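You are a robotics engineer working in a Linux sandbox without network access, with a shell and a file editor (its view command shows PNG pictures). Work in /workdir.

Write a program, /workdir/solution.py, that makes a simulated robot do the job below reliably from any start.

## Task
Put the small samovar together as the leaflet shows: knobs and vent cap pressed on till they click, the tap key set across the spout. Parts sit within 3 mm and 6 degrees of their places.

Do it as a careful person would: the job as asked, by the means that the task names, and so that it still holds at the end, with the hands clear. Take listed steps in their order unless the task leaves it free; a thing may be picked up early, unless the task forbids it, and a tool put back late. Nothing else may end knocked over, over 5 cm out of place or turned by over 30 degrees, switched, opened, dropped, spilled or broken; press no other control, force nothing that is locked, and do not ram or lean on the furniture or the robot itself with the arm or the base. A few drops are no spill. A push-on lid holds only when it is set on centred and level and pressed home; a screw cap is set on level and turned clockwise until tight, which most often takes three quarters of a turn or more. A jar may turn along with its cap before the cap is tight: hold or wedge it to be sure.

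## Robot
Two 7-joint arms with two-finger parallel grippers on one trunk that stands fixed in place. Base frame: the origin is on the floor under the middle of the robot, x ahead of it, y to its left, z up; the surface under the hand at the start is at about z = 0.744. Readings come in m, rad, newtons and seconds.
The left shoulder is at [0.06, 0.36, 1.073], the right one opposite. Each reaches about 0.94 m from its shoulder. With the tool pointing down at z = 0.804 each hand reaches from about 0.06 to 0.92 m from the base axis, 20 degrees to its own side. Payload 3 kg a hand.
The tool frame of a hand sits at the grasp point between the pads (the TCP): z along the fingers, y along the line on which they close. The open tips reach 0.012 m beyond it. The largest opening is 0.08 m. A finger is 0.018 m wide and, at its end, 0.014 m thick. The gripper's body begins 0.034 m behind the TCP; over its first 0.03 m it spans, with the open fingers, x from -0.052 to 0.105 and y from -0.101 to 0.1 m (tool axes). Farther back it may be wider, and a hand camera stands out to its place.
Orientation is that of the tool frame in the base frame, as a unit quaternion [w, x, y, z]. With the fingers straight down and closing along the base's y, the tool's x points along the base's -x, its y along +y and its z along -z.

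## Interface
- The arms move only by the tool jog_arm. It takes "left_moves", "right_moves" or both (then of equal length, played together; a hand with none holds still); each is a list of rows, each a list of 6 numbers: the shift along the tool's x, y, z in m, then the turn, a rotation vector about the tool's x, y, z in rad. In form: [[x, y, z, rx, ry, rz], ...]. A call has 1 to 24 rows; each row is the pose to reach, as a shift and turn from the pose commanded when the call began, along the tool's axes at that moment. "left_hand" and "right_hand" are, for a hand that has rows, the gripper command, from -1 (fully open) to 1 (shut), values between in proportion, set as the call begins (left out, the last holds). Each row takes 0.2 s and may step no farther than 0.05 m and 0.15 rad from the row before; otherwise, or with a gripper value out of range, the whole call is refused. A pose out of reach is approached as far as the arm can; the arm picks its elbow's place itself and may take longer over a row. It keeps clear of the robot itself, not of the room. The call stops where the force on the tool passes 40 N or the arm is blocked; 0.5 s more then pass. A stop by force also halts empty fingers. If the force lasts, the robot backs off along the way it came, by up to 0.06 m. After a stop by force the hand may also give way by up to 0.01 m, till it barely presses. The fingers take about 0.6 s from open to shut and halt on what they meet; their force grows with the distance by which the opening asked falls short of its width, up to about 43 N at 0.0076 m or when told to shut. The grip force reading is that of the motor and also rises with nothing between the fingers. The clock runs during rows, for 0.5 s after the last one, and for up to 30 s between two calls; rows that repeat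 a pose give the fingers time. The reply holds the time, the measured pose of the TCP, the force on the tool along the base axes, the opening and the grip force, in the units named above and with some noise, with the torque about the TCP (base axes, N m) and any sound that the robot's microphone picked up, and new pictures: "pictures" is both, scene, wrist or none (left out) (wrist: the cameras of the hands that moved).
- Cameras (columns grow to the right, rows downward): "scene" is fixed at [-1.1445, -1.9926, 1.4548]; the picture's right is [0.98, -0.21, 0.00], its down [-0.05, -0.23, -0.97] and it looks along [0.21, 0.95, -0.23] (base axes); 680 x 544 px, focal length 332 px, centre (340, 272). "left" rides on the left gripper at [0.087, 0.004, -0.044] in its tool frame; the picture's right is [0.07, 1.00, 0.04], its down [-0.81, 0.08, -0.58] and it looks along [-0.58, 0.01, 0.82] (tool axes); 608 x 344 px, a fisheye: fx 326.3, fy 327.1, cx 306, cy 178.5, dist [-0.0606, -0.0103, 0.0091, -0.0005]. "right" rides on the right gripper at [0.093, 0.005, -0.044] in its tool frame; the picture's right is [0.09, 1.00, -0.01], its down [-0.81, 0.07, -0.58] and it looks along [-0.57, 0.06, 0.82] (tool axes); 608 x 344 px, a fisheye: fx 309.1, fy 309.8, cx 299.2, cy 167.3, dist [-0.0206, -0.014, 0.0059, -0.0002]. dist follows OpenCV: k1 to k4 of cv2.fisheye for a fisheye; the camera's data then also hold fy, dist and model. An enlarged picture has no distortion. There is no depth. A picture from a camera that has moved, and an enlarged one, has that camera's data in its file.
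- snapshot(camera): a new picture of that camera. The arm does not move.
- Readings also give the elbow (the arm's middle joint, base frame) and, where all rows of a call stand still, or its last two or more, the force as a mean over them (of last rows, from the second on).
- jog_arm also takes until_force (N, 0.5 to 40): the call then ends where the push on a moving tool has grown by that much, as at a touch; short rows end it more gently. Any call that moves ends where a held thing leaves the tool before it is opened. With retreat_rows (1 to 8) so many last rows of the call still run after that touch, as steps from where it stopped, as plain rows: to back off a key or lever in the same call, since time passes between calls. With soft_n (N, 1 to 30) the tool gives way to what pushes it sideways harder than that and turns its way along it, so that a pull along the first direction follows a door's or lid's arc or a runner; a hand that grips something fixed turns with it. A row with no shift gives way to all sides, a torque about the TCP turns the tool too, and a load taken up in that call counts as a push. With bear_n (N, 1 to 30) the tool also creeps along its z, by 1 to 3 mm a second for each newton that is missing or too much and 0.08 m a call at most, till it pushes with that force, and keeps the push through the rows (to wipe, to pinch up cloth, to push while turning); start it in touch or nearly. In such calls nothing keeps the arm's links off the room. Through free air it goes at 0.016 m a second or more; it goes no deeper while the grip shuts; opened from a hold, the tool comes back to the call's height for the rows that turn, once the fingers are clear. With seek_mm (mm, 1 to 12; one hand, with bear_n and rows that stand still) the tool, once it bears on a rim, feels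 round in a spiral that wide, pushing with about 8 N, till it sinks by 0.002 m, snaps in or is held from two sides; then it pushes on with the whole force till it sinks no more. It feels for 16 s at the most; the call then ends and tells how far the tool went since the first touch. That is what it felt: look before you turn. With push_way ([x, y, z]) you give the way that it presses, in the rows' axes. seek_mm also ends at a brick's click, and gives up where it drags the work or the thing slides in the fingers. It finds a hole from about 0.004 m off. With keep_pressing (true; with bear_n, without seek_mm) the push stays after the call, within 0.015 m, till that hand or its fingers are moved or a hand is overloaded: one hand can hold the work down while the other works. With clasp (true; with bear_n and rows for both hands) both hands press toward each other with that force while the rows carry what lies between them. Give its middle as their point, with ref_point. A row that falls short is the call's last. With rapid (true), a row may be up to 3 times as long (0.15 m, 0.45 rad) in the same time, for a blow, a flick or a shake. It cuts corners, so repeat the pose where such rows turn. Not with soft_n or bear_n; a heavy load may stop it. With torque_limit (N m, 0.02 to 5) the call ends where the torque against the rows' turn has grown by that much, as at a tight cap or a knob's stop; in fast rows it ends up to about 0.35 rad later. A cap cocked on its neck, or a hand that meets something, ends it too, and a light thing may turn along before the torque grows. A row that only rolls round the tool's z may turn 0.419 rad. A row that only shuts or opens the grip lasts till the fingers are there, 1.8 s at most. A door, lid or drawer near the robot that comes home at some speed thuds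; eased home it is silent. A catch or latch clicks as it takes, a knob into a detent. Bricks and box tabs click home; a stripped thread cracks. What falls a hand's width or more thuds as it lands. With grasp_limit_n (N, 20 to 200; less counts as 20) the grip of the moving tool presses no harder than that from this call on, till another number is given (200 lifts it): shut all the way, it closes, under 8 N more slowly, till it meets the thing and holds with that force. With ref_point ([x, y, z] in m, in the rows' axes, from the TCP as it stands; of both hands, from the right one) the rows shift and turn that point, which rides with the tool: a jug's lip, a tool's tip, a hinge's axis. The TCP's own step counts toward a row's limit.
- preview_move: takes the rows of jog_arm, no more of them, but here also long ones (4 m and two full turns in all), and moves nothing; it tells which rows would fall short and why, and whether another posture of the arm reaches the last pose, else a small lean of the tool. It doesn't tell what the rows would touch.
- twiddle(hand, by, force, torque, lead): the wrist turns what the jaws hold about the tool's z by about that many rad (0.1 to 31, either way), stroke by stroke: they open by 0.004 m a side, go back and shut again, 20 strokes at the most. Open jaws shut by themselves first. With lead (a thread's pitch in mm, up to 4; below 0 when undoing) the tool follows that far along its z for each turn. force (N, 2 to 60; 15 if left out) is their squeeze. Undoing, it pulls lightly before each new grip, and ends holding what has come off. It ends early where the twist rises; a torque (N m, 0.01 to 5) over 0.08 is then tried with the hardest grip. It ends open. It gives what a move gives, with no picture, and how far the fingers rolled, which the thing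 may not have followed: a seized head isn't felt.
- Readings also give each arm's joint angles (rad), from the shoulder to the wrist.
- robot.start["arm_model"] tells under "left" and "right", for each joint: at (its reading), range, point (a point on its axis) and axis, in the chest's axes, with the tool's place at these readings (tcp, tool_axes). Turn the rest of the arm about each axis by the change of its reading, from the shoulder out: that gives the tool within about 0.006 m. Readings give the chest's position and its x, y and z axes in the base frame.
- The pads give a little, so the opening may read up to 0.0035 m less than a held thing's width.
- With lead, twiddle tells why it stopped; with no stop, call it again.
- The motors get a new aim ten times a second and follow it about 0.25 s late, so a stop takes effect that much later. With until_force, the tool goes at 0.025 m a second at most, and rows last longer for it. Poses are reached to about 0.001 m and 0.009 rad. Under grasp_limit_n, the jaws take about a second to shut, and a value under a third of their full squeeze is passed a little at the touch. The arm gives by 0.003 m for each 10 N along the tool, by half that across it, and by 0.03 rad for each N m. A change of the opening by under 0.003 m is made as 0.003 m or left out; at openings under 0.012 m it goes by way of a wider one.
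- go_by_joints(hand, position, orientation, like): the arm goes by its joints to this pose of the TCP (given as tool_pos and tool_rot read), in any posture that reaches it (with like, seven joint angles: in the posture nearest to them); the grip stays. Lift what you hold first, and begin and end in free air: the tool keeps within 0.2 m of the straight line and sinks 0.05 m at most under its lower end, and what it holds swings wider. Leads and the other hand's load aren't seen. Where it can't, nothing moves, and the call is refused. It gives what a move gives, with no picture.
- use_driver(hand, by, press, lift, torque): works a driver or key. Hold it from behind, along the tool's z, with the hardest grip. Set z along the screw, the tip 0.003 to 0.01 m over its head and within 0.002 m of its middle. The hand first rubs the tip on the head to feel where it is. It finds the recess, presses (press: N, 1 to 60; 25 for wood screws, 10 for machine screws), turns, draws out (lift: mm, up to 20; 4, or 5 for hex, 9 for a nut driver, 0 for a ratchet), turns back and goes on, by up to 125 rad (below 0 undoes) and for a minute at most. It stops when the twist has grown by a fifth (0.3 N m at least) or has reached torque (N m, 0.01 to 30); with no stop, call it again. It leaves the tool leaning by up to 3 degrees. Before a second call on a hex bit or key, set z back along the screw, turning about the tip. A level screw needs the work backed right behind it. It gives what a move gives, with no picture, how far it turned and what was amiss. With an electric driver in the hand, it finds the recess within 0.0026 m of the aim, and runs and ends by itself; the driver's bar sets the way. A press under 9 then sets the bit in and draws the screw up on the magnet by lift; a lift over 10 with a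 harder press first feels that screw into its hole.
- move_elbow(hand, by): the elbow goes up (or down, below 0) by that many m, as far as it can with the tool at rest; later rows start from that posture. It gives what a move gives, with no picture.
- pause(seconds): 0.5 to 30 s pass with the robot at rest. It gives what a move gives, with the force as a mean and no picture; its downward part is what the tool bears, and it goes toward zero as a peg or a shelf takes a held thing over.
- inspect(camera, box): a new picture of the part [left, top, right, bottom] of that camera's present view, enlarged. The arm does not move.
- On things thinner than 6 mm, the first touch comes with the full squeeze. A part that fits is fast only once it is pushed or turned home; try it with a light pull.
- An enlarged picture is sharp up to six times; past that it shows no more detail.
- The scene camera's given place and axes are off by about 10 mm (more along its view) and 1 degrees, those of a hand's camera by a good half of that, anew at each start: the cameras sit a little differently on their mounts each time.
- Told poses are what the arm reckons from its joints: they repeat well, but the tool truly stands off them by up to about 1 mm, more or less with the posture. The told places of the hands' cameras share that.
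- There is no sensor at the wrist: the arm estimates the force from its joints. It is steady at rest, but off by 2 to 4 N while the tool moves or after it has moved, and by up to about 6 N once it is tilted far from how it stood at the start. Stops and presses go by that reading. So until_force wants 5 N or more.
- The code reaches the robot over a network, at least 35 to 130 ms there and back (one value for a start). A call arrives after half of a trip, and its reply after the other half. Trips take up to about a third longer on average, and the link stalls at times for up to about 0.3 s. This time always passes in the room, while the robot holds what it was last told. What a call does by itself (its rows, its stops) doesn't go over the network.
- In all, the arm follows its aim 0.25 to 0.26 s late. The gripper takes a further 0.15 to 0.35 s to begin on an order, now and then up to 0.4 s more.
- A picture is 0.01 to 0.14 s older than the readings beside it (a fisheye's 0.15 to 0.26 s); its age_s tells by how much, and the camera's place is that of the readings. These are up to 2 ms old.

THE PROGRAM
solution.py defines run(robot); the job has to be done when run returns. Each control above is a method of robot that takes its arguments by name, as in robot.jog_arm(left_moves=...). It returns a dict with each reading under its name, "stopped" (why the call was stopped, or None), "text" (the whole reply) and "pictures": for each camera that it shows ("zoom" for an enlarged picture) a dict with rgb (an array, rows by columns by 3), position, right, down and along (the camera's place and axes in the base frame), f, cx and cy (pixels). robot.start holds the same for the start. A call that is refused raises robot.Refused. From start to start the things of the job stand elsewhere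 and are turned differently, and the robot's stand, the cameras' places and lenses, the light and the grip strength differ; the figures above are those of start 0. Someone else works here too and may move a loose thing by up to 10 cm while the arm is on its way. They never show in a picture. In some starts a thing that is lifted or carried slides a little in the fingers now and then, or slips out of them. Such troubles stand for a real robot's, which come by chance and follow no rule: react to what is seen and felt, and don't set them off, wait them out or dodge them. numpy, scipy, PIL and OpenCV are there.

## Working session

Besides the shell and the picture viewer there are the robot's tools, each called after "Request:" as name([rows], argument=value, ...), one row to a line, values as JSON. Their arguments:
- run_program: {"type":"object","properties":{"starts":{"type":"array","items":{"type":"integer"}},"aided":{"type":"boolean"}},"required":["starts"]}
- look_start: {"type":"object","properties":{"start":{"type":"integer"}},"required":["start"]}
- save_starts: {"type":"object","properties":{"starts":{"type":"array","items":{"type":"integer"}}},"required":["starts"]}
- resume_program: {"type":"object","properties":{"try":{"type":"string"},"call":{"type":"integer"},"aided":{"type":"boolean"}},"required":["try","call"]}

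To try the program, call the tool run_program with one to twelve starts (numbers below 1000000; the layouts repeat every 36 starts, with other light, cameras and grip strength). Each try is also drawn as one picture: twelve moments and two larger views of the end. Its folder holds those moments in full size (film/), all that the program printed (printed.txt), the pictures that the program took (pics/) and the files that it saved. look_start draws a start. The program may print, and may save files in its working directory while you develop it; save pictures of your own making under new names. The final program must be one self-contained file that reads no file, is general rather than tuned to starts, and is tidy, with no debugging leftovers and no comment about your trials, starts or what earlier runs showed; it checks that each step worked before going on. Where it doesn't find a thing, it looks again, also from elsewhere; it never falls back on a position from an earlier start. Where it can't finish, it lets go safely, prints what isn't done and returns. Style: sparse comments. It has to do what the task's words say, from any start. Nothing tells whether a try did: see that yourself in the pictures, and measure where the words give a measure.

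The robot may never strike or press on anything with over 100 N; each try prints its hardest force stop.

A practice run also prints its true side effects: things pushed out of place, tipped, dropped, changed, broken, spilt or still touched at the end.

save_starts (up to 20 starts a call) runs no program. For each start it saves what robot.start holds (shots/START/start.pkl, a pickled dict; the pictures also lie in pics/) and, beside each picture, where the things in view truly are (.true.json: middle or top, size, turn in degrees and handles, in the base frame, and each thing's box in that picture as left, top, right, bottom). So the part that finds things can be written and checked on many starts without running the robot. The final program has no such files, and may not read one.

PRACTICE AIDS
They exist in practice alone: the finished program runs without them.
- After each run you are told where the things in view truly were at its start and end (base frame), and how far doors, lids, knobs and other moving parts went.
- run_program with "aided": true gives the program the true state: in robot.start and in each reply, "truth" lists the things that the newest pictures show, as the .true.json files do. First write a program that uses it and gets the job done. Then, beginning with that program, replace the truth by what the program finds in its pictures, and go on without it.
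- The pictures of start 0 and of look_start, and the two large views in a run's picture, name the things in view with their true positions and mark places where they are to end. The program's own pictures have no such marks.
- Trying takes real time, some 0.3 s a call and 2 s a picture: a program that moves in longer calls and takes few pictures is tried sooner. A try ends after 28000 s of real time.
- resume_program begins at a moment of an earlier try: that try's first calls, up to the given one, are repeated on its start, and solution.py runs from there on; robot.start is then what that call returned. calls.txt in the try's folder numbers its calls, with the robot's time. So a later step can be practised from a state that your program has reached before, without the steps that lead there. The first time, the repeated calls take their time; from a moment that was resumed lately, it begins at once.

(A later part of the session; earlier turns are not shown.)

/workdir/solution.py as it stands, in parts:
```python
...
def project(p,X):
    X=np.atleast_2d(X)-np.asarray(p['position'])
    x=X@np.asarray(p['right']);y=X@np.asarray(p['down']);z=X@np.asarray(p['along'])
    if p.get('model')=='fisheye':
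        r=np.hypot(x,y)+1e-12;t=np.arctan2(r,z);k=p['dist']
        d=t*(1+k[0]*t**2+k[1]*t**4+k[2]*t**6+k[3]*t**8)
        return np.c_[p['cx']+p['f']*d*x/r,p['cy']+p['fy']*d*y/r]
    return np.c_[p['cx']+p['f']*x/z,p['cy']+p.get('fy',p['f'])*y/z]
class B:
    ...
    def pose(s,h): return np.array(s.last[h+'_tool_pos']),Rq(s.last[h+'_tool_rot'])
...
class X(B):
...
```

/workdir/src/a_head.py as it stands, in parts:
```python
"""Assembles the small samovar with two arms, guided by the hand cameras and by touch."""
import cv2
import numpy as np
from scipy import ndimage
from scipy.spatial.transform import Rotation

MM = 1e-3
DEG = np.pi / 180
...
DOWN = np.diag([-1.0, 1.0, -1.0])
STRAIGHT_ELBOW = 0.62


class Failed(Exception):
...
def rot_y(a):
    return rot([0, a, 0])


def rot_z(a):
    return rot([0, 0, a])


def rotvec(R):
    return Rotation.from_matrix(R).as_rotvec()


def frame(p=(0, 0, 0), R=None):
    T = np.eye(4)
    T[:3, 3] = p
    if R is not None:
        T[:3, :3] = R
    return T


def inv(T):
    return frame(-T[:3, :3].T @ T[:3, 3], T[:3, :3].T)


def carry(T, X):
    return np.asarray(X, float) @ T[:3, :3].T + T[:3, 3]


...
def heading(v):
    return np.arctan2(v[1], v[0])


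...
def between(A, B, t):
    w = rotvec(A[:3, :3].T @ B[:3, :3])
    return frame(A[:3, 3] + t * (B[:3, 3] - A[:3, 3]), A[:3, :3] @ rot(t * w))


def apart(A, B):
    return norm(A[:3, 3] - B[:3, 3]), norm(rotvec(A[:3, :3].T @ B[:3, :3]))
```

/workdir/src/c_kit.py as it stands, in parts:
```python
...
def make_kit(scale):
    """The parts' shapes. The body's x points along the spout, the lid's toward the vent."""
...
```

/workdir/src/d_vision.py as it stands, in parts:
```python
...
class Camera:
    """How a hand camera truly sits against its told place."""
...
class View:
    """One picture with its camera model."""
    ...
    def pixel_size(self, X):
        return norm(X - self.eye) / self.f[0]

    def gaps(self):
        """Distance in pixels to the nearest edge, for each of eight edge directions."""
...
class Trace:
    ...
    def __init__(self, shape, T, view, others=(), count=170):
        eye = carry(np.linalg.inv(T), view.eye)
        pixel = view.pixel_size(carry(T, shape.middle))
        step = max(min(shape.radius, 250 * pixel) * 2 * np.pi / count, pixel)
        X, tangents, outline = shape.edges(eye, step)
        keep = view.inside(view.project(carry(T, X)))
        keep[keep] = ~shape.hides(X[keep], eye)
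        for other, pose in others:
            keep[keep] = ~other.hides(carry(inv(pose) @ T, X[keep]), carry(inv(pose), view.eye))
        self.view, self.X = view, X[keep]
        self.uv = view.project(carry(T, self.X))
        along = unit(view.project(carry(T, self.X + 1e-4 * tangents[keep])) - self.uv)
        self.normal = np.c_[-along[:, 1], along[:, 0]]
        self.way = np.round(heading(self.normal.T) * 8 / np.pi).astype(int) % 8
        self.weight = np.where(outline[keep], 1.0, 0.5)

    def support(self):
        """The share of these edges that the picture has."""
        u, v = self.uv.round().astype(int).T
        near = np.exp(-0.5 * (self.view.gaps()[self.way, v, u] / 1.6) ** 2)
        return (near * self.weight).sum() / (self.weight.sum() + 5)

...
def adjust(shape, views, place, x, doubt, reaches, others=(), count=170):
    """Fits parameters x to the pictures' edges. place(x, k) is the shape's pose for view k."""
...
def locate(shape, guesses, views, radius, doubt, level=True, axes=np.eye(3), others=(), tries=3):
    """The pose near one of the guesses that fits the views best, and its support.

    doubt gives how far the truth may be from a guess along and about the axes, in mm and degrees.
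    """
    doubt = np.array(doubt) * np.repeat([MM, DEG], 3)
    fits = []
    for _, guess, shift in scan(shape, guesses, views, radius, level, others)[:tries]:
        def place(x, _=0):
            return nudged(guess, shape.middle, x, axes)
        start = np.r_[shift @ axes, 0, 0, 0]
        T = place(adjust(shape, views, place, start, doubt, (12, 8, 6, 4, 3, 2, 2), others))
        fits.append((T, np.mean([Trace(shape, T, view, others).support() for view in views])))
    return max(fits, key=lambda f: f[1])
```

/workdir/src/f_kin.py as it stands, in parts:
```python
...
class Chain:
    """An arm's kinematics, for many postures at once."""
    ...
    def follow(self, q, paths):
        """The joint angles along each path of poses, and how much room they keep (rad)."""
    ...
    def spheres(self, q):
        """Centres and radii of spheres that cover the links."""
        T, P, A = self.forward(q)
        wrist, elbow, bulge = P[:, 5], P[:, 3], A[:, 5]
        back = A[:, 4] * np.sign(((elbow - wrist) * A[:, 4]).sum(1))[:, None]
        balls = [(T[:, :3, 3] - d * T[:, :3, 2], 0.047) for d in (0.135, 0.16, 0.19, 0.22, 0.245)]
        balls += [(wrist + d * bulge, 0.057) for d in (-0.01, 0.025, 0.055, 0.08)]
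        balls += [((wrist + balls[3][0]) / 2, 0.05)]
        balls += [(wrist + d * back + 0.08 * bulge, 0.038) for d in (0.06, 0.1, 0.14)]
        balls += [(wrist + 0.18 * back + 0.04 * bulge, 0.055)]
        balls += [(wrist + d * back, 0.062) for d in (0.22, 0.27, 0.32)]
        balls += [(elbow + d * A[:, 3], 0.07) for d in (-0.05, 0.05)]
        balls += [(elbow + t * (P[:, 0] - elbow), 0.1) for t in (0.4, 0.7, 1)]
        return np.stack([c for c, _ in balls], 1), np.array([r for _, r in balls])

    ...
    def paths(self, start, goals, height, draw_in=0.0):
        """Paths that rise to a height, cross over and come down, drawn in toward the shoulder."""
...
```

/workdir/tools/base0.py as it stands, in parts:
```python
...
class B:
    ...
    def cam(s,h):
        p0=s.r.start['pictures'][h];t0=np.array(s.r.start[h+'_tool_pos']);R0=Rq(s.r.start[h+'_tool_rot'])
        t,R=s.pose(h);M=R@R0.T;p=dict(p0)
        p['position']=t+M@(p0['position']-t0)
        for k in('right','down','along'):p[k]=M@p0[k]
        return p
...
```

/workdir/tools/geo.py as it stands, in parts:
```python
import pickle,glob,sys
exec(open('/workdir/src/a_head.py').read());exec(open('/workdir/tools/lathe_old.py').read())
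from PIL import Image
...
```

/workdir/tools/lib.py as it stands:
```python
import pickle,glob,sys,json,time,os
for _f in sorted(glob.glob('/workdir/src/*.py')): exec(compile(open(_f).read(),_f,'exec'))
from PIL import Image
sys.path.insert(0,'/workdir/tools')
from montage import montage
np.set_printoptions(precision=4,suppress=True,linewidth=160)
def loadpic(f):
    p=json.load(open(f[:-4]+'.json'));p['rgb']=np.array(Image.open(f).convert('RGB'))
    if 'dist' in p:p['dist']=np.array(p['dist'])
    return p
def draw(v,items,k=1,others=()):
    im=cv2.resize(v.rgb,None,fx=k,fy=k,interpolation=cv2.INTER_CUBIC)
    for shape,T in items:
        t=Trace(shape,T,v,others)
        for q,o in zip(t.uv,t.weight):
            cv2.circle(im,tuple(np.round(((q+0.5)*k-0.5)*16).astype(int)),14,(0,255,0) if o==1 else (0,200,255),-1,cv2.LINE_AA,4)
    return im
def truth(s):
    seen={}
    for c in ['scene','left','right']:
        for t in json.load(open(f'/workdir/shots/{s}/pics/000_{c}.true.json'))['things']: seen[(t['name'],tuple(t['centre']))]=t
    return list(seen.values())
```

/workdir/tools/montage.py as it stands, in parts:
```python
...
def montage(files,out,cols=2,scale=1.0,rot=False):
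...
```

View /workdir/start0/pics/000_left.png

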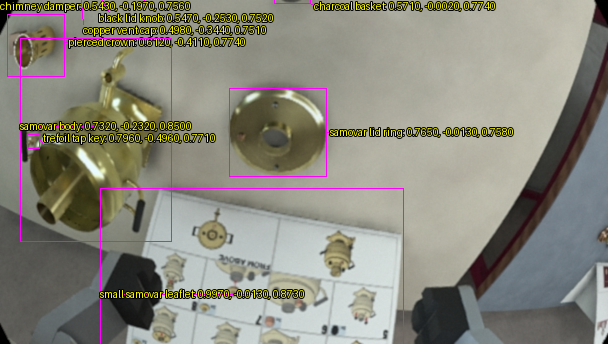

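View /workdir/start0/pics/000_right.png

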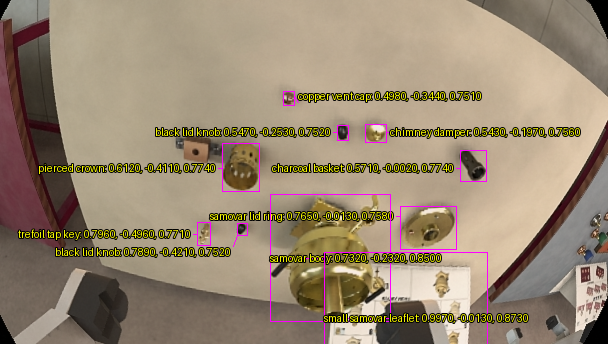

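```bash
cd /workdir && ls runs/004_start0 runs/005_start0 runs/006_start0 runs/007_start0 view | head -300 && cat tools/t7.py tools/montage.py && cat shots/0/pics/000_right.true.json | head -c 3000
```

```text
runs/004_start0:
b00.pkl
b00.png
b01.pkl
b01.png
b02.pkl
b02.png
b03.pkl
b03.png
b04.pkl
b04.png
b05.pkl
b05.png
b06.pkl
b06.png
b07.pkl
b07.png
b08.pkl
b08.png
b09.pkl
b09.png
b10.pkl
b10.png
calls.txt
film
film.png
h0.pkl
h0.png
h1.pkl
h1.png
h2.pkl
h2.png
h3.pkl
h3.png
h4.pkl
h4.png
h5.pkl
h5.png
own.pkl
own.png
pics
printed.txt
solution.py

runs/005_start0:
basket0.pkl
basket0.png
basket1.pkl
basket1.png
basket2.pkl
basket2.png
basket3.pkl
basket3.png
basket4.pkl
basket4.png
block0.pkl
block0.png
block1.pkl
block1.png
block2.pkl
block2.png
calls.txt
cap0.pkl
cap0.png
cap1.pkl
cap1.png
cap2.pkl
cap2.png
cap3.pkl
cap3.png
chim0.pkl
chim0.png
chim1.pkl
chim1.png
chim2.pkl
chim2.png
chim3.pkl
chim3.png
chim4.pkl
chim4.png
crown0.pkl
crown0.png
crown1.pkl
crown1.png
crown2.pkl
crown2.png
crown3.pkl
crown3.png
crown4.pkl
crown4.png
damper0.pkl
damper0.png
damper1.pkl
damper1.png
damper2.pkl
damper2.png
damper3.pkl
damper3.png
film
film.png
key0.pkl
key0.png
key1.pkl
key1.png
key2.pkl
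key2.png
key3.pkl
key3.png
key4.pkl
key4.png
key5.pkl
key5.png
key6.pkl
key6.png
knob0.pkl
knob0.png
knob1.pkl
knob1.png
knob2.pkl
knob2.png
knob3.pkl
knob3.png
knob4.pkl
knob4.png
lid0.pkl
lid0.png
lid1.pkl
lid1.png
lid2.pkl
lid2.png
lid3.pkl
lid3.png
lid4.pkl
lid4.png
lidb0.pkl
lidb0.png
lidb1.pkl
lidb1.png
lidb2.pkl
lidb2.png
lidb3.pkl
lidb3.png
lidb4.pkl
lidb4.png
lidc0.pkl
lidc0.png
lidc1.pkl
lidc1.png
lidc2.pkl
lidc2.png
lidc3.pkl
lidc3.png
lidc4.pkl
lidc4.png
pics
printed.txt
rim0.pkl
rim0.png
rim1.pkl
rim1.png
rim2.pkl
rim2.png
rim3.pkl
rim3.png
rim4.pkl
rim4.png
solution.py
tap0.pkl
tap0.png
tap1.pkl
tap1.png
tap2.pkl
tap2.png
tap3.pkl
tap3.png

runs/006_start0:
basket_held.pkl
basket_held.png
basket_hover.pkl
basket_hover.png
basket_set.pkl
basket_set.png
basket_show.pkl
basket_show.png
calls.txt
film
film.png
key_held.pkl
key_held.png
key_hover.pkl
key_hover.png
key_set.pkl
key_set.png
key_show.pkl
key_show.png
lid0.pkl
lid0.png
lid1.pkl
lid1.png
lid2.pkl
lid2.png
lid3.pkl
lid3.png
lid4.pkl
lid4.png
lid_held.pkl
lid_held.png
lid_hover.pkl
lid_hover.png
lid_set.pkl
lid_set.png
lid_show.pkl
lid_show.png
lidb0.pkl
lidb0.png
lidb1.pkl
lidb1.png
lidb2.pkl
lidb2.png
lidb3.pkl
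lidb3.png
lidb4.pkl
lidb4.png
log.pkl
pics
printed.txt
solution.py

runs/007_start0:
arm0.pkl
arm0.png
arm1.pkl
arm1.png
calls.txt
film
film.png
lid ring_held.pkl
lid ring_held.png
lid ring_hover.pkl
lid ring_hover.png
lid ring_set.pkl
lid ring_set.png
lid ring_show.pkl
lid ring_show.png
lid0.pkl
lid0.png
lid1.pkl
lid1.png
lid2.pkl
lid2.png
lid3.pkl
lid3.png
lid4.pkl
lid4.png
lidb0.pkl
lidb0.png
lidb1.pkl
lidb1.png
lidb2.pkl
lidb2.png
lidb3.pkl
lidb3.png
lidb4.pkl
lidb4.png
log.pkl
pics
printed.txt
solution.py
top0.pkl
top0.png
top1.pkl
top1.png
top2.pkl
top2.png
top3.pkl
top3.png
topb0.pkl
topb0.png
topb1.pkl
topb1.png
topb2.pkl
topb2.png
topb3.pkl
topb3.png

view:
m1.png
m2.png
m3.png
from lib import *
st=pickle.load(open('../shots/0/start.pkl','rb'));ims=[]
for f,h in [('004_start0/h0','right'),('004_start0/h3','right'),('004_start0/h1','right'),('007_start0/arm0','left'),('007_start0/arm1','left'),('004_start0/h5','right')]:
    p,e=pickle.load(open('../runs/'+f+'.pkl','rb'));c=Camera();c.error=frame([0,0,0.02 if h=='left' else 0]);v=View(p,c)
    ch=Chain(st['arm_model'][h],frame([0,0,1.073]));q=np.array([e['last'][h+'_joint angles']]);C,r=ch.spheres(q);T=ch.forward(q)[0][0]
    im=v.rgb.copy()
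    for c,r in zip(C[0],r):cv2.circle(im,tuple(v.project(c).astype(int)),int(r/v.pixel_size(c)),(255,0,0),1)
    for b in hand_corners(e['last'][h+'_grip_width']):cv2.polylines(im,[cv2.convexHull(v.project(carry(T,b)).astype(np.int32))],True,(0,200,0))
    ims.append(im)
montage(ims,'../view/m1.png',3,0.85,True)
import sys
from PIL import Image
def montage(files,out,cols=2,scale=1.0,rot=False):
    ims=[Image.open(f).convert('RGB') if isinstance(f,str) else Image.fromarray(f) for f in files]
    ims=[i.resize((int(i.width*scale),int(i.height*scale)),Image.LANCZOS) for i in ims]
    if rot: ims=[i.rotate(180) for i in ims]
    w=max(i.width for i in ims);h=max(i.height for i in ims)
    rows=(len(ims)+cols-1)//cols
    M=Image.new('RGB',(w*cols,h*rows))
    for k,i in enumerate(ims): M.paste(i,((k%cols)*w,(k//cols)*h))
    M.save(out)
if __name__=='__main__':
    montage(sys.argv[5:],sys.argv[1],int(sys.argv[2]),float(sys.argv[3]),sys.argv[4]=='1')
{"time_s": 0.0, "things": [{"name": "trefoil tap key", "centre": [0.796, -0.496, 0.771], "size": [0.032, 0.018, 0.054], "yaw": -53.0, "tilt": 0, "foot_top_z": [0.744, 0.797], "box": [197, 222, 210, 245]}, {"name": "charcoal basket", "centre": [0.571, -0.002, 0.774], "size": [0.033, 0.033, 0.061], "yaw": -59.0, "tilt": 0, "foot_top_z": [0.744, 0.804], "box": [460, 150, 486, 181]}, {"name": "samovar lid ring", "centre": [0.765, -0.013, 0.758], "size": [0.129, 0.129, 0.028], "yaw": 3.0, "tilt": 0, "foot_top_z": [0.744, 0.772], "box": [400, 206, 456, 249]}, {"name": "chimney damper", "centre": [0.543, -0.197, 0.756], "size": [0.033, 0.033, 0.024], "yaw": 40.0, "tilt": 0, "foot_top_z": [0.744, 0.768], "box": [365, 124, 386, 142]}, {"name": "pierced crown", "centre": [0.612, -0.411, 0.774], "size": [0.057, 0.057, 0.061], "yaw": -124.0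, "tilt": 0, "foot_top_z": [0.744, 0.804], "box": [222, 143, 259, 191]}, {"name": "black lid knob", "centre": [0.547, -0.253, 0.752], "size": [0.018, 0.018, 0.022], "yaw": -168.0, "tilt": 90, "foot_top_z": [0.744, 0.761], "box": [337, 125, 348, 140]}, {"name": "black lid knob", "centre": [0.789, -0.421, 0.752], "size": [0.018, 0.018, 0.022], "yaw": 161.0, "tilt": 90, "foot_top_z": [0.744, 0.761], "box": [237, 223, 247, 235]}, {"name": "copper vent cap", "centre": [0.498, -0.344, 0.751], "size": [0.017, 0.017, 0.015], "yaw": 36.0, "tilt": 0, "foot_top_z": [0.744, 0.758], "box": [283, 91, 294, 105]}, {"name": "samovar body", "centre": [0.732, -0.232, 0.85], "size": [0.21, 0.219, 0.213], "yaw": -115.0, "tilt": 0, "foot_top_z": [0.744, 0.957], "box": [270, 194, 390, 321]}, {"name": "small samovar leaflet", "centre": [0.997, -0.013, 0.873], "size": [0.408, 0.187, 0.258], "yaw": -96.0, "tilt": 0, "foot_top_z": [0.744, 1.001], "box": [324, 252, 487, 384]}]}
```

```bash
cd /workdir && python tools/montage.py view/m1.png 4 0.62 1 runs/006_start0/key_held.png runs/006_start0/key_hover.png runs/006_start0/key_show.png "runs/007_start0/lid ring_held.png" "runs/007_start0/lid ring_hover.png" runs/007_start0/top0.png runs/005_start0/knob0.png runs/005_start0/knob2.png runs/005_start0/cap1.png runs/005_start0/damper1.png runs/005_start0/basket1.png runs/005_start0/crown1.png; cat runs/007_start0/calls.txt | head -50
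```

```text
1 2.5 s jog_arm
2 4.2 s jog_arm
3 5.4 s pause
4 6.3 s jog_arm
5 7.5 s pause
6 8.3 s jog_arm
7 9.6 s pause
8 10.4 s jog_arm
9 11.7 s pause
10 12.5 s jog_arm
11 13.7 s pause
12 14.6 s jog_arm
13 15.8 s pause
14 16.7 s jog_arm
15 17.9 s pause
16 18.8 s jog_arm
17 20.0 s pause
18 20.9 s jog_arm
19 22.1 s pause
20 23.0 s jog_arm
21 24.3 s pause
22 25.1 s jog_arm
23 26.4 s pause
24 27.2 s jog_arm
25 28.5 s pause
26 29.3 s jog_arm
27 30.5 s pause
28 31.4 s jog_arm
29 32.6 s pause
30 35.1 s jog_arm
31 38.5 s jog_arm
32 38.7 s inspect
33 41.1 s jog_arm
34 41.2 s inspect
35 45.6 s jog_arm
36 45.7 s snapshot
37 47.8 s jog_arm
38 49.6 s jog_arm
39 49.8 s snapshot
40 49.9 s inspect
41 50.3 s inspect
42 51.7 s jog_arm
43 52.9 s jog_arm
44 54.0 s jog_arm
45 54.1 s snapshot
46 54.2 s inspect
47 54.6 s inspect
48 55.8 s jog_arm
49 57.3 s jog_arm
50 58.2 s jog_arm
```

View /workdir/view/m1.png

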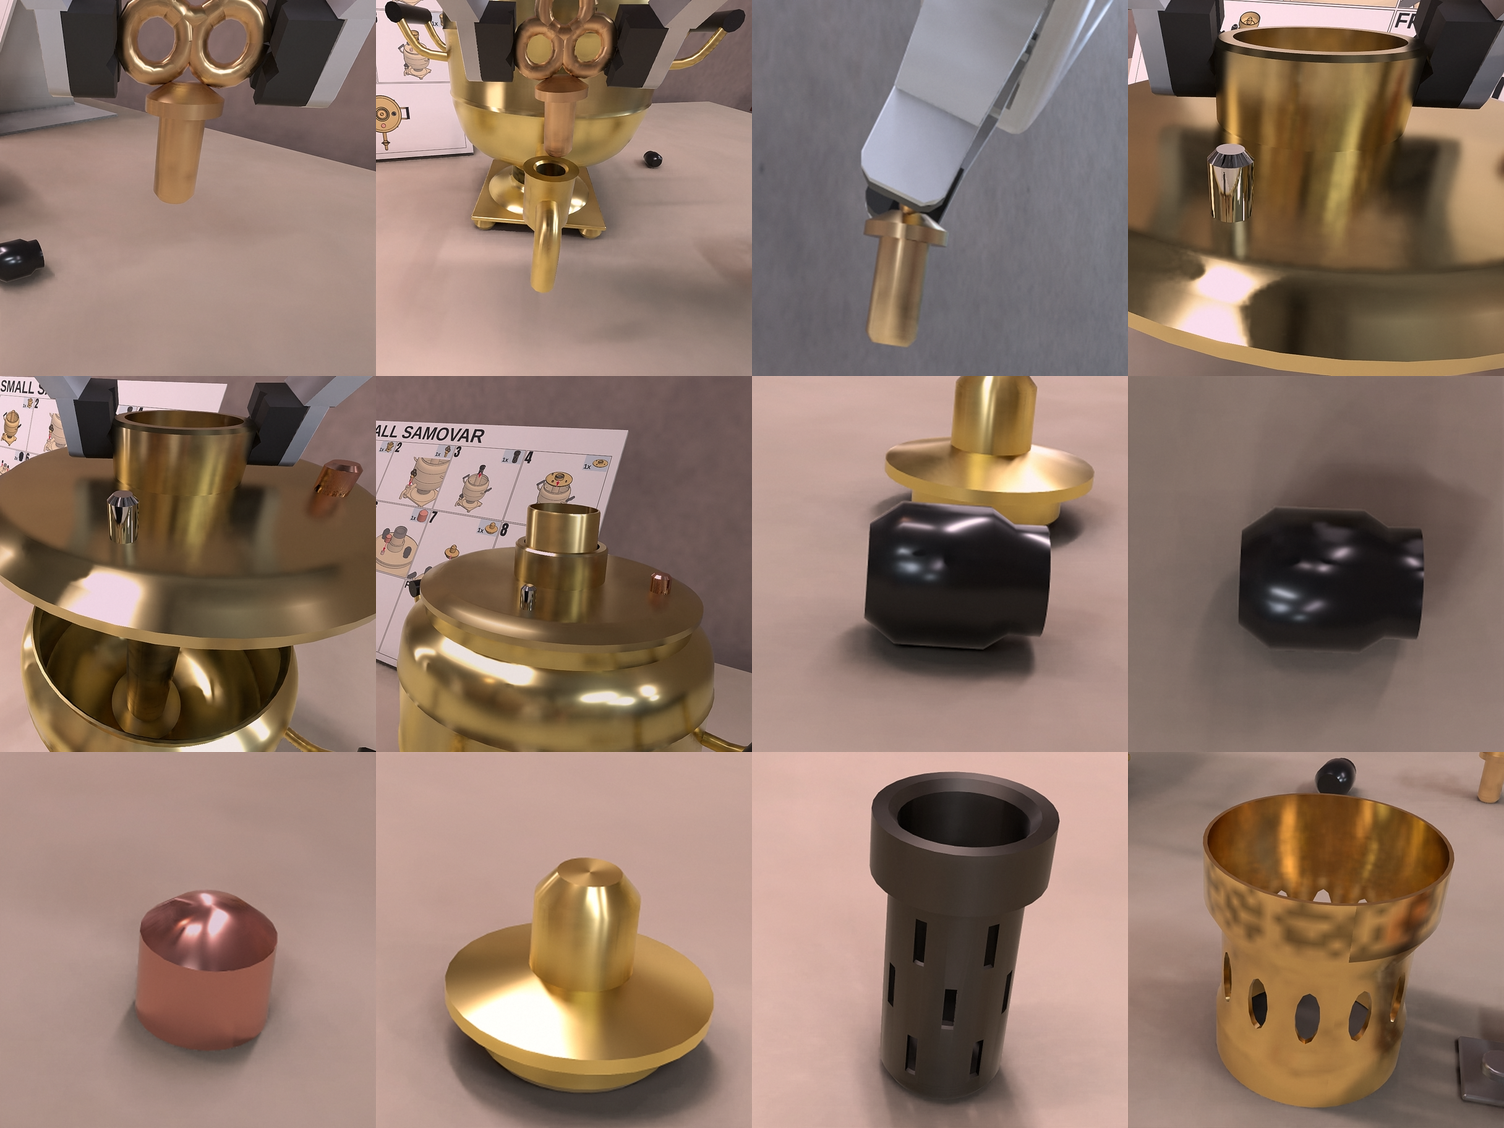

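```bash
cd /workdir/tools && sed -i 's/wrist, elbow, bulge = P\[:, 5\], P\[:, 3\], A\[:, 5\]/wrist, elbow, bulge = P[:, 5], P[:, 3], -self.side * A[:, 5]/' ../src/f_kin.py && python t7.py && cat > t8.py <<'E'
from lib import *
st=pickle.load(open('../shots/0/start.pkl','rb'))
print([k for k in st]); print(st['text'][:1500])
for h in ('left','right'):
    for k,v in st['arm_model'][h].items(): print(h,k,np.array(v).tolist())
for s in range(12):
    st=pickle.load(open(f'../shots/{s}/start.pkl','rb'))
    print(s,[ (st[h+'_tool_pos'],st[h+'_tool_rot']) for h in ('left','right')], st['chest position'])
E
python t8.py
```

```text
['stopped', 'text', 'time_s', 'left_tool_pos', 'left_tool_rot', 'left_force', 'left_torque', 'left_grip_width', 'left_gripper_force', 'left_joint angles', 'left_elbow', 'right_tool_pos', 'right_tool_rot', 'right_force', 'right_torque', 'right_grip_width', 'right_gripper_force', 'right_joint angles', 'right_elbow', 'chest position', 'chest axes', 'pictures', 'arm_model']
time_s: 0.0
left_tool_pos: [0.6418, 0.0254, 1.0862]
left_tool_rot: [0.0, 0.0, 1.0, 0.0]
left_force: [0.0, 0.0, 0.0]
left_torque: [0.0, 0.0, 0.0]
left_grip_width: 0.0799
left_gripper_force: 0.1
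left_joint angles: [0.464, 0.377, 0.07, 1.517, -0.028, 1.248, 0.538]
left_elbow: [0.23, 0.269, 1.3371]
right_tool_pos: [0.3947, -0.3557, 1.1573]
right_tool_rot: [0.0, 0.0, 1.0, 0.0]
right_force: [0.0, 0.0, 0.0]
right_torque: [0.0, 0.0, 0.0]
right_grip_width: 0.0799
right_gripper_force: 0.0
right_joint angles: [0.07, -0.719, -0.044, 2.503, -0.03, 1.358, 0.042]
right_elbow: [-0.0861, -0.374, 1.3651]
chest position: [0.0, -0.0, 1.073]
chest axes: [[1.0, 0.0, 0.0], [0.0, 1.0, 0.0], [0.0, 0.0, 1.0]]
left at [0.46408, 0.37682, 0.07016, 1.51721, -0.0281, 1.24826, 0.53843]
left range [[-2.86234, 2.86234], [-1.72788, 1.72788], [-2.86234, 2.86234], [0.10472, 3.03687], [-2.86234, 2.86234], [-0.57596, 3.12414], [-3.64774, 2.07694]]
left point [[0.06, 0.36, 0.0], [0.06, 0.36, 0.0], [0.164, 0.3079, 0.2938], [0.2298, 0.2685, 0.2635], [0.5662, 0.0705, 0.2201], [0.5662, 0.0705, 0.2201], [0.6418, 0.0254, 0.1131]]
left axis [[0.0, 0.0, -1.0], [0.4476, 0.8942, 0.0], [-0.3291, 0.1647, -0.9298], [0.5048, 0.8629, -0.0258], [-0.8145, 0.486, 0.3169], [0.5126, 0.8586, 0.0009], [-0.0006, -0.0007, 1.0]]
left slides [False, False, False, False, False, False, False]
left tcp [0.6419, 0.0255, 0.0131]
left tool_axes [[-1.0, -0.0002, -0.0006], [-0.0002, 1.0, 0.0007], [0.0006, 0.0007, -1.0]]
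right at [0.06929, -0.71925, -0.04381, 2.50315, -0.02932, 1.35787, 0.04276]
right range [[-2.86234, 2.86234], [-1.72788, 1.72788], [-2.86234, 2.86234], [0.10472, 3.03687], [-2.86234, 2.86234], [-0.57596, 3.12414], [-3.64774, 2.07694]]
right point [[0.06, -0.36, 0.0], [0.06, -0.36, 0.0], [-0.1477, -0.3744, 0.2377], [-0.0856, -0.3737, 0.292], [0.3069, -0.3594, 0.2912], [0.3069, -0.3594, 0.2912], [0.3948, -0.3557, 0.1842]]
right axis [[0.0, 0.0, 1.0], [-0.0692, 0.9976, 0.0], [-0.6572, -0.0456, 0.7523], [-0.0363, 0.9989, 0.0288], [0.9764, 0.0416, -0.2119], [-0.0425, 0.9991, 0.0002], [-0.0006, 0.0002, -1.0]]
right slides [False, False, False, False, False, False, False]
right tcp [0.3947, -0.3557, 0.0842]
right tool_axes [[-1.0, 0.0002, 0.0006], [0.0002, 1.0, 0.0002], [-0.0006, 0.0002, -1.0]]
0 [([0.6418, 0.0254, 1.0862], [0.0, 0.0, 1.0, 0.0]), ([0.3947, -0.3557, 1.1573], [0.0, 0.0, 1.0, 0.0])] [0.0, -0.0, 1.073]
1 [([0.5664, 0.1988, 1.1085], [0.0, 0.001, 1.0, 0.0]), ([0.6399, -0.2495, 1.1114], [0.0, 0.0, 1.0, 0.0])] [-0.0002, 0.0, 1.073]
2 [([0.5648, 0.1135, 1.1312], [0.0, 0.0, 1.0, 0.0]), ([0.4985, -0.2357, 1.0865], [0.001, 0.001, 1.0, 0.001])] [-0.0001, -0.0, 1.073]
3 [([0.4522, 0.2752, 1.127], [0.0, -0.001, 1.0, -0.001]), ([0.5024, -0.1981, 1.0631], [0.0, 0.0, 1.0, 0.0])] [0.0001, -0.0001, 1.0731]
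4 [([0.5139, 0.2339, 1.0836], [-0.001, 0.0, 1.0, 0.0]), ([0.6633, -0.16, 1.0994], [0.0, 0.001, 1.0, 0.0])] [-0.0001, 0.0001, 1.073]
5 [([0.5087, 0.2387, 1.1421], [0.0, 0.0, 1.0, 0.0]), ([0.5561, -0.2147, 1.0885], [0.0, 0.0, 1.0, 0.0])] [-0.0, -0.0, 1.0729]
6 [([0.5985, 0.2306, 1.132], [0.001, 0.0, 1.0, 0.0]), ([0.5271, -0.2655, 1.0695], [0.002, 0.001, 1.0, 0.001])] [-0.0001, -0.0003, 1.0729]
7 [([0.5581, 0.1717, 1.129], [0.0, 0.001, 1.0, 0.0]), ([0.4458, -0.263, 1.1039], [0.0, 0.001, 1.0, 0.0])] [-0.0, 0.0002, 1.0729]
8 [([0.4966, 0.1644, 1.0938], [0.0, 0.002, 1.0, 0.0]), ([0.5529, -0.3431, 1.1262], [0.0, 0.0, 1.0, 0.0])] [-0.0002, 0.0002, 1.0729]
9 [([0.4701, 0.2347, 1.0951], [0.0, 0.0, 1.0, 0.0]), ([0.5672, -0.228, 1.0879], [0.0, 0.0, 1.0, 0.0])] [-0.0, 0.0001, 1.0729]
10 [([0.5109, 0.1447, 1.1402], [0.0, 0.0, 1.0, 0.0]), ([0.4803, -0.2429, 1.0863], [-0.001, 0.0, 1.0, 0.0])] [-0.0001, -0.0, 1.0729]
11 [([0.439, 0.2698, 1.0901], [-0.001, 0.001, 1.0, 0.0]), ([0.5892, -0.1987, 1.1564], [0.0, 0.001, 1.0, 0.0])] [0.0001, 0.0002, 1.073]
```

View /workdir/view/m1.png

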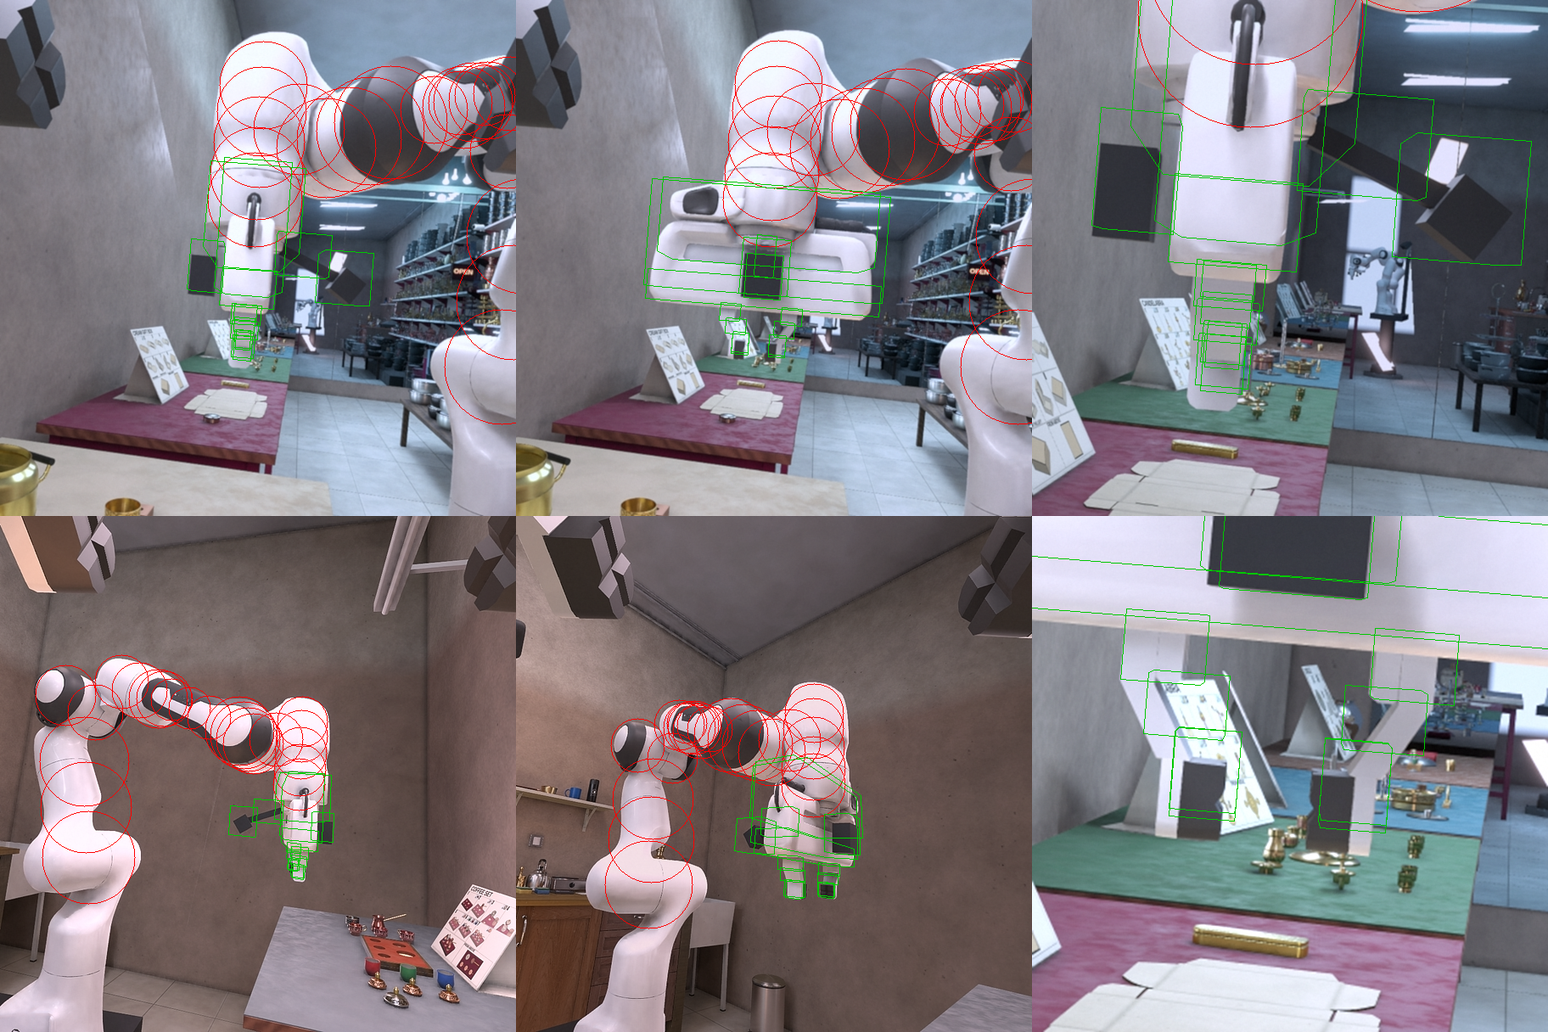

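```bash
cd /workdir/tools && cat > t8.py <<'E'
from lib import *
kit=make_kit(0.9755);cam=Camera();cam.error=frame(np.array([0.55,1.7,19.7])*MM,rot(np.array([-3.8,1.8,-4.1])*1e-3))
tz=0.7439
def rest(name,xy,yaw):
    s=kit[name]
    R=rot_z(yaw)@(rot_y(np.pi/2) if name=='knob' else np.eye(3))
    p=np.r_[xy,0]-R@s.middle;p[2]=tz-(s.corners@R.T)[:,2].min()
    return frame(p,R)
G={'basket':(0.571,-0.002),'cap':(0.498,-0.344),'crown':(0.612,-0.411),'damper':(0.543,-0.197),'key':(0.796,-0.496),'knob':(0.547,-0.253),'lid':(0.765,-0.013)}
ims=[]
rng=np.random.default_rng(0)
for n,xy in G.items():
    for f in sorted(glob.glob(f'../runs/005_start0/{n}?.pkl')):
        p,e=pickle.load(open(f,'rb'));v=View(p,cam)
        xy0=np.array(xy)+rng.normal(0,0.004,2)
        yaws=np.arange(16)*np.pi/8 if n in('knob','lid') else np.arange(8)*np.pi/8 if n=='key' else [0]
        t0=time.time()
        T,s=locate(kit[n],[rest(n,xy0,y) for y in yaws],[v],0.015,(20,20,0.01,0.01,0.01,20))
        print(f[-12:],carry(T,kit[n].middle)*1000,round(heading(T[:3,1])/DEG-90,1),round(s,2),round(time.time()-t0,2))
        if f[-5] in '02':ims.append(draw(v,[(kit[n],T)]))
montage(ims,'../view/m1.png',5,0.5,True)
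E
python t8.py
```

```text
/basket0.pkl [571.1395  -3.0732 774.1368] 0.0 0.86 0.09
/basket1.pkl [572.0061  -2.2224 774.1423] -0.0 0.89 0.07
/basket2.pkl [571.8509  -2.5726 774.1413] -0.0 0.89 0.08
/basket3.pkl [571.5321  -2.5637 774.1415] -0.0 0.87 0.07
/basket4.pkl [571.7978  -2.4759 774.1395] 0.0 0.85 0.07
rt0/cap0.pkl [ 497.8018 -345.4314  751.2146] 0.0 0.8 0.07
rt0/cap1.pkl [ 498.1653 -344.8013  751.2162] 0.0 0.91 0.08
rt0/cap2.pkl [ 498.3748 -344.5843  751.2168] -0.0 0.88 0.08
rt0/cap3.pkl [ 498.0877 -344.7085  751.2162] 0.0 0.78 0.08
0/crown0.pkl [ 612.8322 -410.8767  774.1412] -0.0 0.8 0.07
0/crown1.pkl [ 611.8204 -411.0355  774.1411] -0.0 0.89 0.07
0/crown2.pkl [ 612.0601 -411.1368  774.1406] -0.0 0.92 0.07
0/crown3.pkl [ 611.9641 -411.3821  774.1388] 0.1 0.86 0.07
0/crown4.pkl [ 611.8641 -410.9567  774.1381] 0.0 0.85 0.07
/damper0.pkl [ 543.8734 -196.5049  756.0944] -0.0 0.8 0.08
/damper1.pkl [ 543.6716 -197.1082  756.0954] -0.0 0.88 0.08
/damper2.pkl [ 543.6988 -197.4809  756.0948] -0.0 0.89 0.08
/damper3.pkl [ 543.5361 -197.6464  756.0926] 0.1 0.88 0.08
rt0/key0.pkl [ 795.2716 -496.0265  770.6618] 43.9 0.53 0.19
rt0/key1.pkl [ 795.8044 -496.5832  770.6625] 43.8 0.5 0.18
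rt0/key2.pkl [ 795.7169 -496.868   770.6624] 42.6 0.45 0.17
rt0/key3.pkl [ 795.3876 -496.7032  770.6624] 42.8 0.56 0.18
rt0/key4.pkl [ 796.0107 -496.5296  770.6636] 37.8 0.83 0.19
rt0/key5.pkl [ 795.5381 -496.8047  770.6619] 37.6 0.75 0.19
rt0/key6.pkl [ 795.7451 -496.7795  770.6625] 44.4 0.48 0.19
t0/knob0.pkl [ 547.5397 -254.5701  752.6115] -177.2 0.46 0.34
t0/knob1.pkl [ 547.0266 -253.2467  752.6112] -164.1 0.48 0.33
t0/knob2.pkl [ 546.8731 -252.5954  752.6112] -162.7 0.32 0.31
t0/knob3.pkl [ 546.4426 -252.8076  752.6112] -159.4 0.41 0.34
t0/knob4.pkl [ 546.9602 -252.8654  752.6115] -161.0 0.42 0.34
rt0/lid0.pkl [761.1365 -18.0252 758.0447] -135.6 0.16 0.18
rt0/lid1.pkl [760.5642 -24.2606 758.0448] -44.1 0.01 0.18
rt0/lid2.pkl [772.252  -16.1281 758.0448] -135.0 0.04 0.18
rt0/lid3.pkl [767.5227 -16.8359 758.0448] -135.5 0.02 0.17
rt0/lid4.pkl [773.7008 -15.9191 758.0447] -135.6 0.04 0.17
```

View /workdir/view/m1.png

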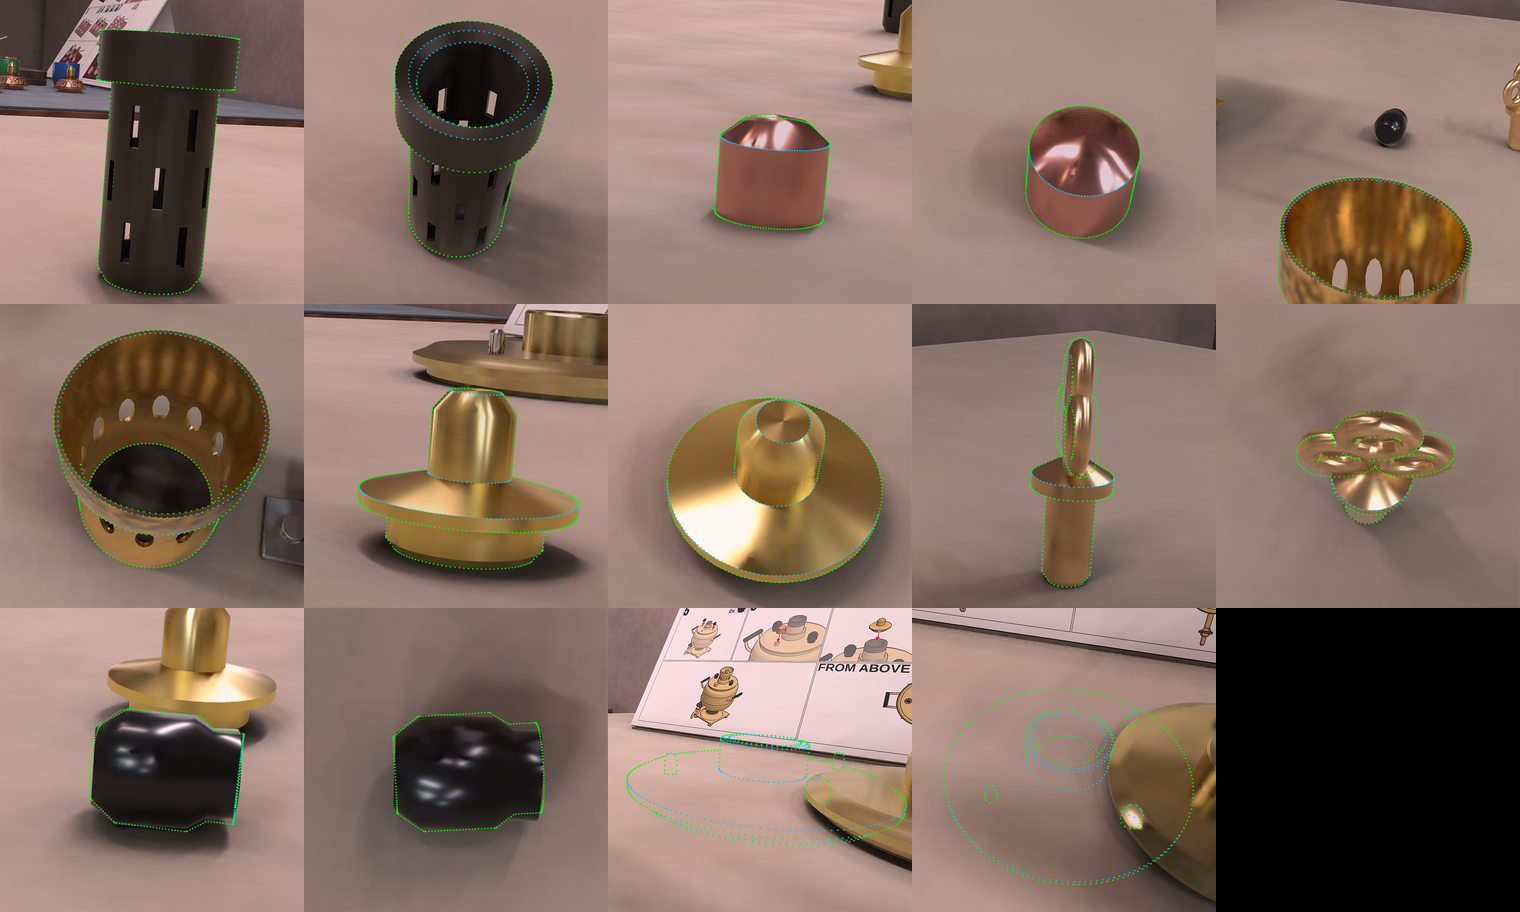

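```bash
cd /workdir && python - <<'E'
import re
s=open('src/d_vision.py').read()
s=s.replace('''        T = place(adjust(shape, views, place, start, doubt, (12, 8, 6, 4, 3, 2, 2), others))
''','''        T = place(adjust(shape, views, place, start, doubt, reaches, others))
''')
s=s.replace('''    fits = []
    for _, guess, shift in scan''','''    pixel = min(view.pixel_size(carry(guesses[0], shape.middle)) for view in views)
    widest = np.clip((1.5 * MM + shape.radius / 20) / pixel, 6, 30)
    reaches = np.r_[widest, widest, np.geomspace(widest, 2, 9), 2].round()
    fits = []
    for _, guess, shift in scan''')
s=s.replace('''        self.weight = np.where(outline[keep], 1.0, 0.5)
''','''        self.weight = np.where(outline[keep], 1.0, 0.5)
        self.tolerance = np.hypot(1.4, 0.12 * MM / pixel)
''')
s=s.replace("self.view.gaps()[self.way, v, u] / 1.6)","self.view.gaps()[self.way, v, u] / self.tolerance)")
open('src/d_vision.py','w').write(s)
E
cd tools && python t8.py | egrep "key|knob"
```

```text
rt0/key0.pkl [ 795.2903 -496.0133  770.6619] 36.5 0.81 0.25
rt0/key1.pkl [ 795.8134 -496.5791  770.6625] 36.7 0.78 0.25
rt0/key2.pkl [ 795.9028 -496.7551  770.6623] 36.8 0.8 0.22
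rt0/key3.pkl [ 795.3594 -496.7116  770.6621] 37.0 0.82 0.25
rt0/key4.pkl [ 796.0089 -496.5299  770.6637] 37.8 0.85 0.25
rt0/key5.pkl [ 795.5349 -496.8036  770.6617] 37.0 0.79 0.25
rt0/key6.pkl [ 795.7395 -496.8117  770.6622] 36.3 0.83 0.24
t0/knob0.pkl [ 547.0201 -254.2426  752.6104] -168.6 0.88 0.39
t0/knob1.pkl [ 547.1028 -253.4153  752.6113] -168.2 0.91 0.36
t0/knob2.pkl [ 546.9429 -252.943   752.6114] -168.1 0.81 0.35
t0/knob3.pkl [ 546.9769 -252.8307  752.6123] -167.9 0.86 0.39
t0/knob4.pkl [ 546.9738 -253.0575  752.6117] -168.0 0.89 0.39
```

```bash
cd /workdir && cat > src/g_arm.py <<'E'
class Arm:
    """One arm with its gripper and camera."""

    def __init__(self, robot, name):
        self.robot, self.name = robot, name
        start = robot.start
        chest = frame(start["chest position"], np.array(start["chest axes"]).T)
        self.chain = Chain(start["arm_model"][name], chest)
        self.side = self.chain.side
        self.home = frame([0.33, 0.56 * self.side, 1.12], DOWN)
        self.read(start)
        self.goal = frame(self.pose[:3, 3], self.chain.tool[:3, :3])
        self.opening = self.width
        self.camera = Camera()
        self.lens = View(start["pictures"][name], self.camera)
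        self.mount = inv(self.goal) @ self.lens.told
        self.still = True

    def read(self, reply):
        w, x, y, z = reply[f"{self.name}_tool_rot"]
        self.pose = frame(reply[f"{self.name}_tool_pos"], Rotation.from_quat([x, y, z, w]).as_matrix())
        self.q = np.array(reply[f"{self.name}_joint angles"])
        self.width = reply[f"{self.name}_grip_width"]
        self.force = np.array(reply[f"{self.name}_force"])
        self.text = reply["text"]
        self.still = False

    def run(self, poses, step=45 * MM, **options):
        """Goes through the poses. Gives the reason if it was stopped."""
        rows = []
        for A, B in zip([self.goal] + list(poses), poses):
            shift, turn = apart(A, B)
            n = int(max(shift / step, turn / 0.14)) + 1
            rows += [between(A, B, (k + 1) / n) for k in range(n)]
        for k in range(0, len(rows), 22):
            steps = [inv(self.goal) @ T for T in rows[k:k + 22]]
            options[f"{self.name}_moves"] = [np.r_[T[:3, 3], rotvec(T[:3, :3])].tolist() for T in steps]
            reply = self.robot.jog_arm(**options)
            self.read(reply)
            self.goal = rows[k:k + 22][-1]
            shift, turn = apart(self.goal, self.pose)
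            if reply["stopped"] or shift > 1.5 * MM or turn > DEG:
                self.goal = frame(self.pose[:3, 3], (self.pose if turn > DEG else self.goal)[:3, :3])
            if reply["stopped"]:
                return reply["stopped"]
        return None

    def reach(self, T, within=1.2 * MM):
        """Takes out what error a move to T has left."""
        for _ in range(3):
            if within < apart(self.pose, T)[0] < 20 * MM:
                self.run([frame(self.goal[:3, 3] + T[:3, 3] - self.pose[:3, 3], T[:3, :3])])
        shift, turn = apart(self.pose, T)
        return shift < 3 * MM and turn < 2 * DEG

    def grip(self, opening, **options):
        self.opening = float(np.clip(opening, 0, WIDEST))
        self.run([self.goal] * 2, **{f"{self.name}_hand": 1 - 2 * self.opening / WIDEST}, **options)

    def rest(self):
        if not self.still:
            self.read(self.robot.pause(seconds=0.5))
            self.still = True

    def view_from(self, T):
        """The camera's geometry with the tool at T."""
        view = copy.copy(self.lens)
        view.told = T @ self.mount
        return view

    def snapshot(self):
        self.rest()
        return View(self.robot.snapshot(camera=self.name)["pictures"][self.name], self.camera)

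    def zoom(self, X, radius):
        """An enlarged picture of the ball round X."""
        self.rest()
        view = self.view_from(self.pose)
        side = int(np.clip(2 * radius / view.pixel_size(X), 56, view.size.min()))
        corner = np.clip(view.project(X) - side / 2, 0, view.size - side).astype(int).tolist()
        reply = self.robot.inspect(camera=self.name, box=corner + [c + side for c in corner])
        return View(reply["pictures"]["zoom"], self.camera)

    def sight(self, X, azimuth, elevation, distance):
        """The tool pose from which the camera looks at X."""
        mount = self.mount @ self.camera.error
        R = rot_z(azimuth) @ rot_y(elevation - np.arcsin(mount[2, 2])) @ DOWN
        return frame(X - R @ carry(mount, [0, 0, distance]), R)

    def bearing(self, X):
        return heading(X - self.chain.shoulder)


E
python - <<'E'
s=open('/workdir/src/a_head.py').read()
s=s.replace("import cv2\n","import copy\nimport itertools\n\nimport cv2\n").replace("from scipy.spatial.transform","from scipy.spatial import cKDTree\nfrom scipy.spatial.transform")
s=s.replace("STRAIGHT_ELBOW = 0.62\n","STRAIGHT_ELBOW = 0.62\nWIDEST = 80 * MM\n")
open('/workdir/src/a_head.py','w').write(s)
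E
cat > tools/build.py <<'E'
import sys,glob
src=''.join(open(f).read() for f in sorted(glob.glob('/workdir/src/*.py')))
for extra in sys.argv[1:]: src+='\n'+open('/workdir/tools/'+extra).read()
open('/workdir/solution.py','w').write(src.rstrip()+'\n')
compile(src,'solution.py','exec')
print(len(src.splitlines()),'lines')
E
cat > tools/x_survey.py <<'E'
def run(robot):
    import pickle
    arms=[Arm(robot,n) for n in('left','right')]
    def go(arm,T):
        path=arm.chain.paths(arm.goal,T[None],1.12)
        q,room=arm.chain.follow(arm.q,path)
        keep=[path[0,0]]
        for P in path[0]:
            d,a=apart(keep[-1],P)
            if d>0.02 or a>0.07:keep.append(P)
        why=arm.run(keep[1:]+[T])
        print(arm.name,why,'room %.2f'%room.min(),'dq %.2f'%np.abs(q[0,-1]-arm.q).max(),np.round(np.array(apart(arm.pose,T))*1000,1))
    for arm in arms: go(arm,arm.home)
    for arm in arms:
        s=arm.side
        for x,y,h in[(0.38,0.25,0),(0.66,0.12,-20),(0.68,0.5,-90)]:
            go(arm,frame([x,s*y,1.15],rot_z(s*h*DEG)@DOWN))
            arm.snapshot()
        go(arm,arm.home);print(arm.q)
E
python tools/build.py x_survey.py
```

```text
687 lines
```

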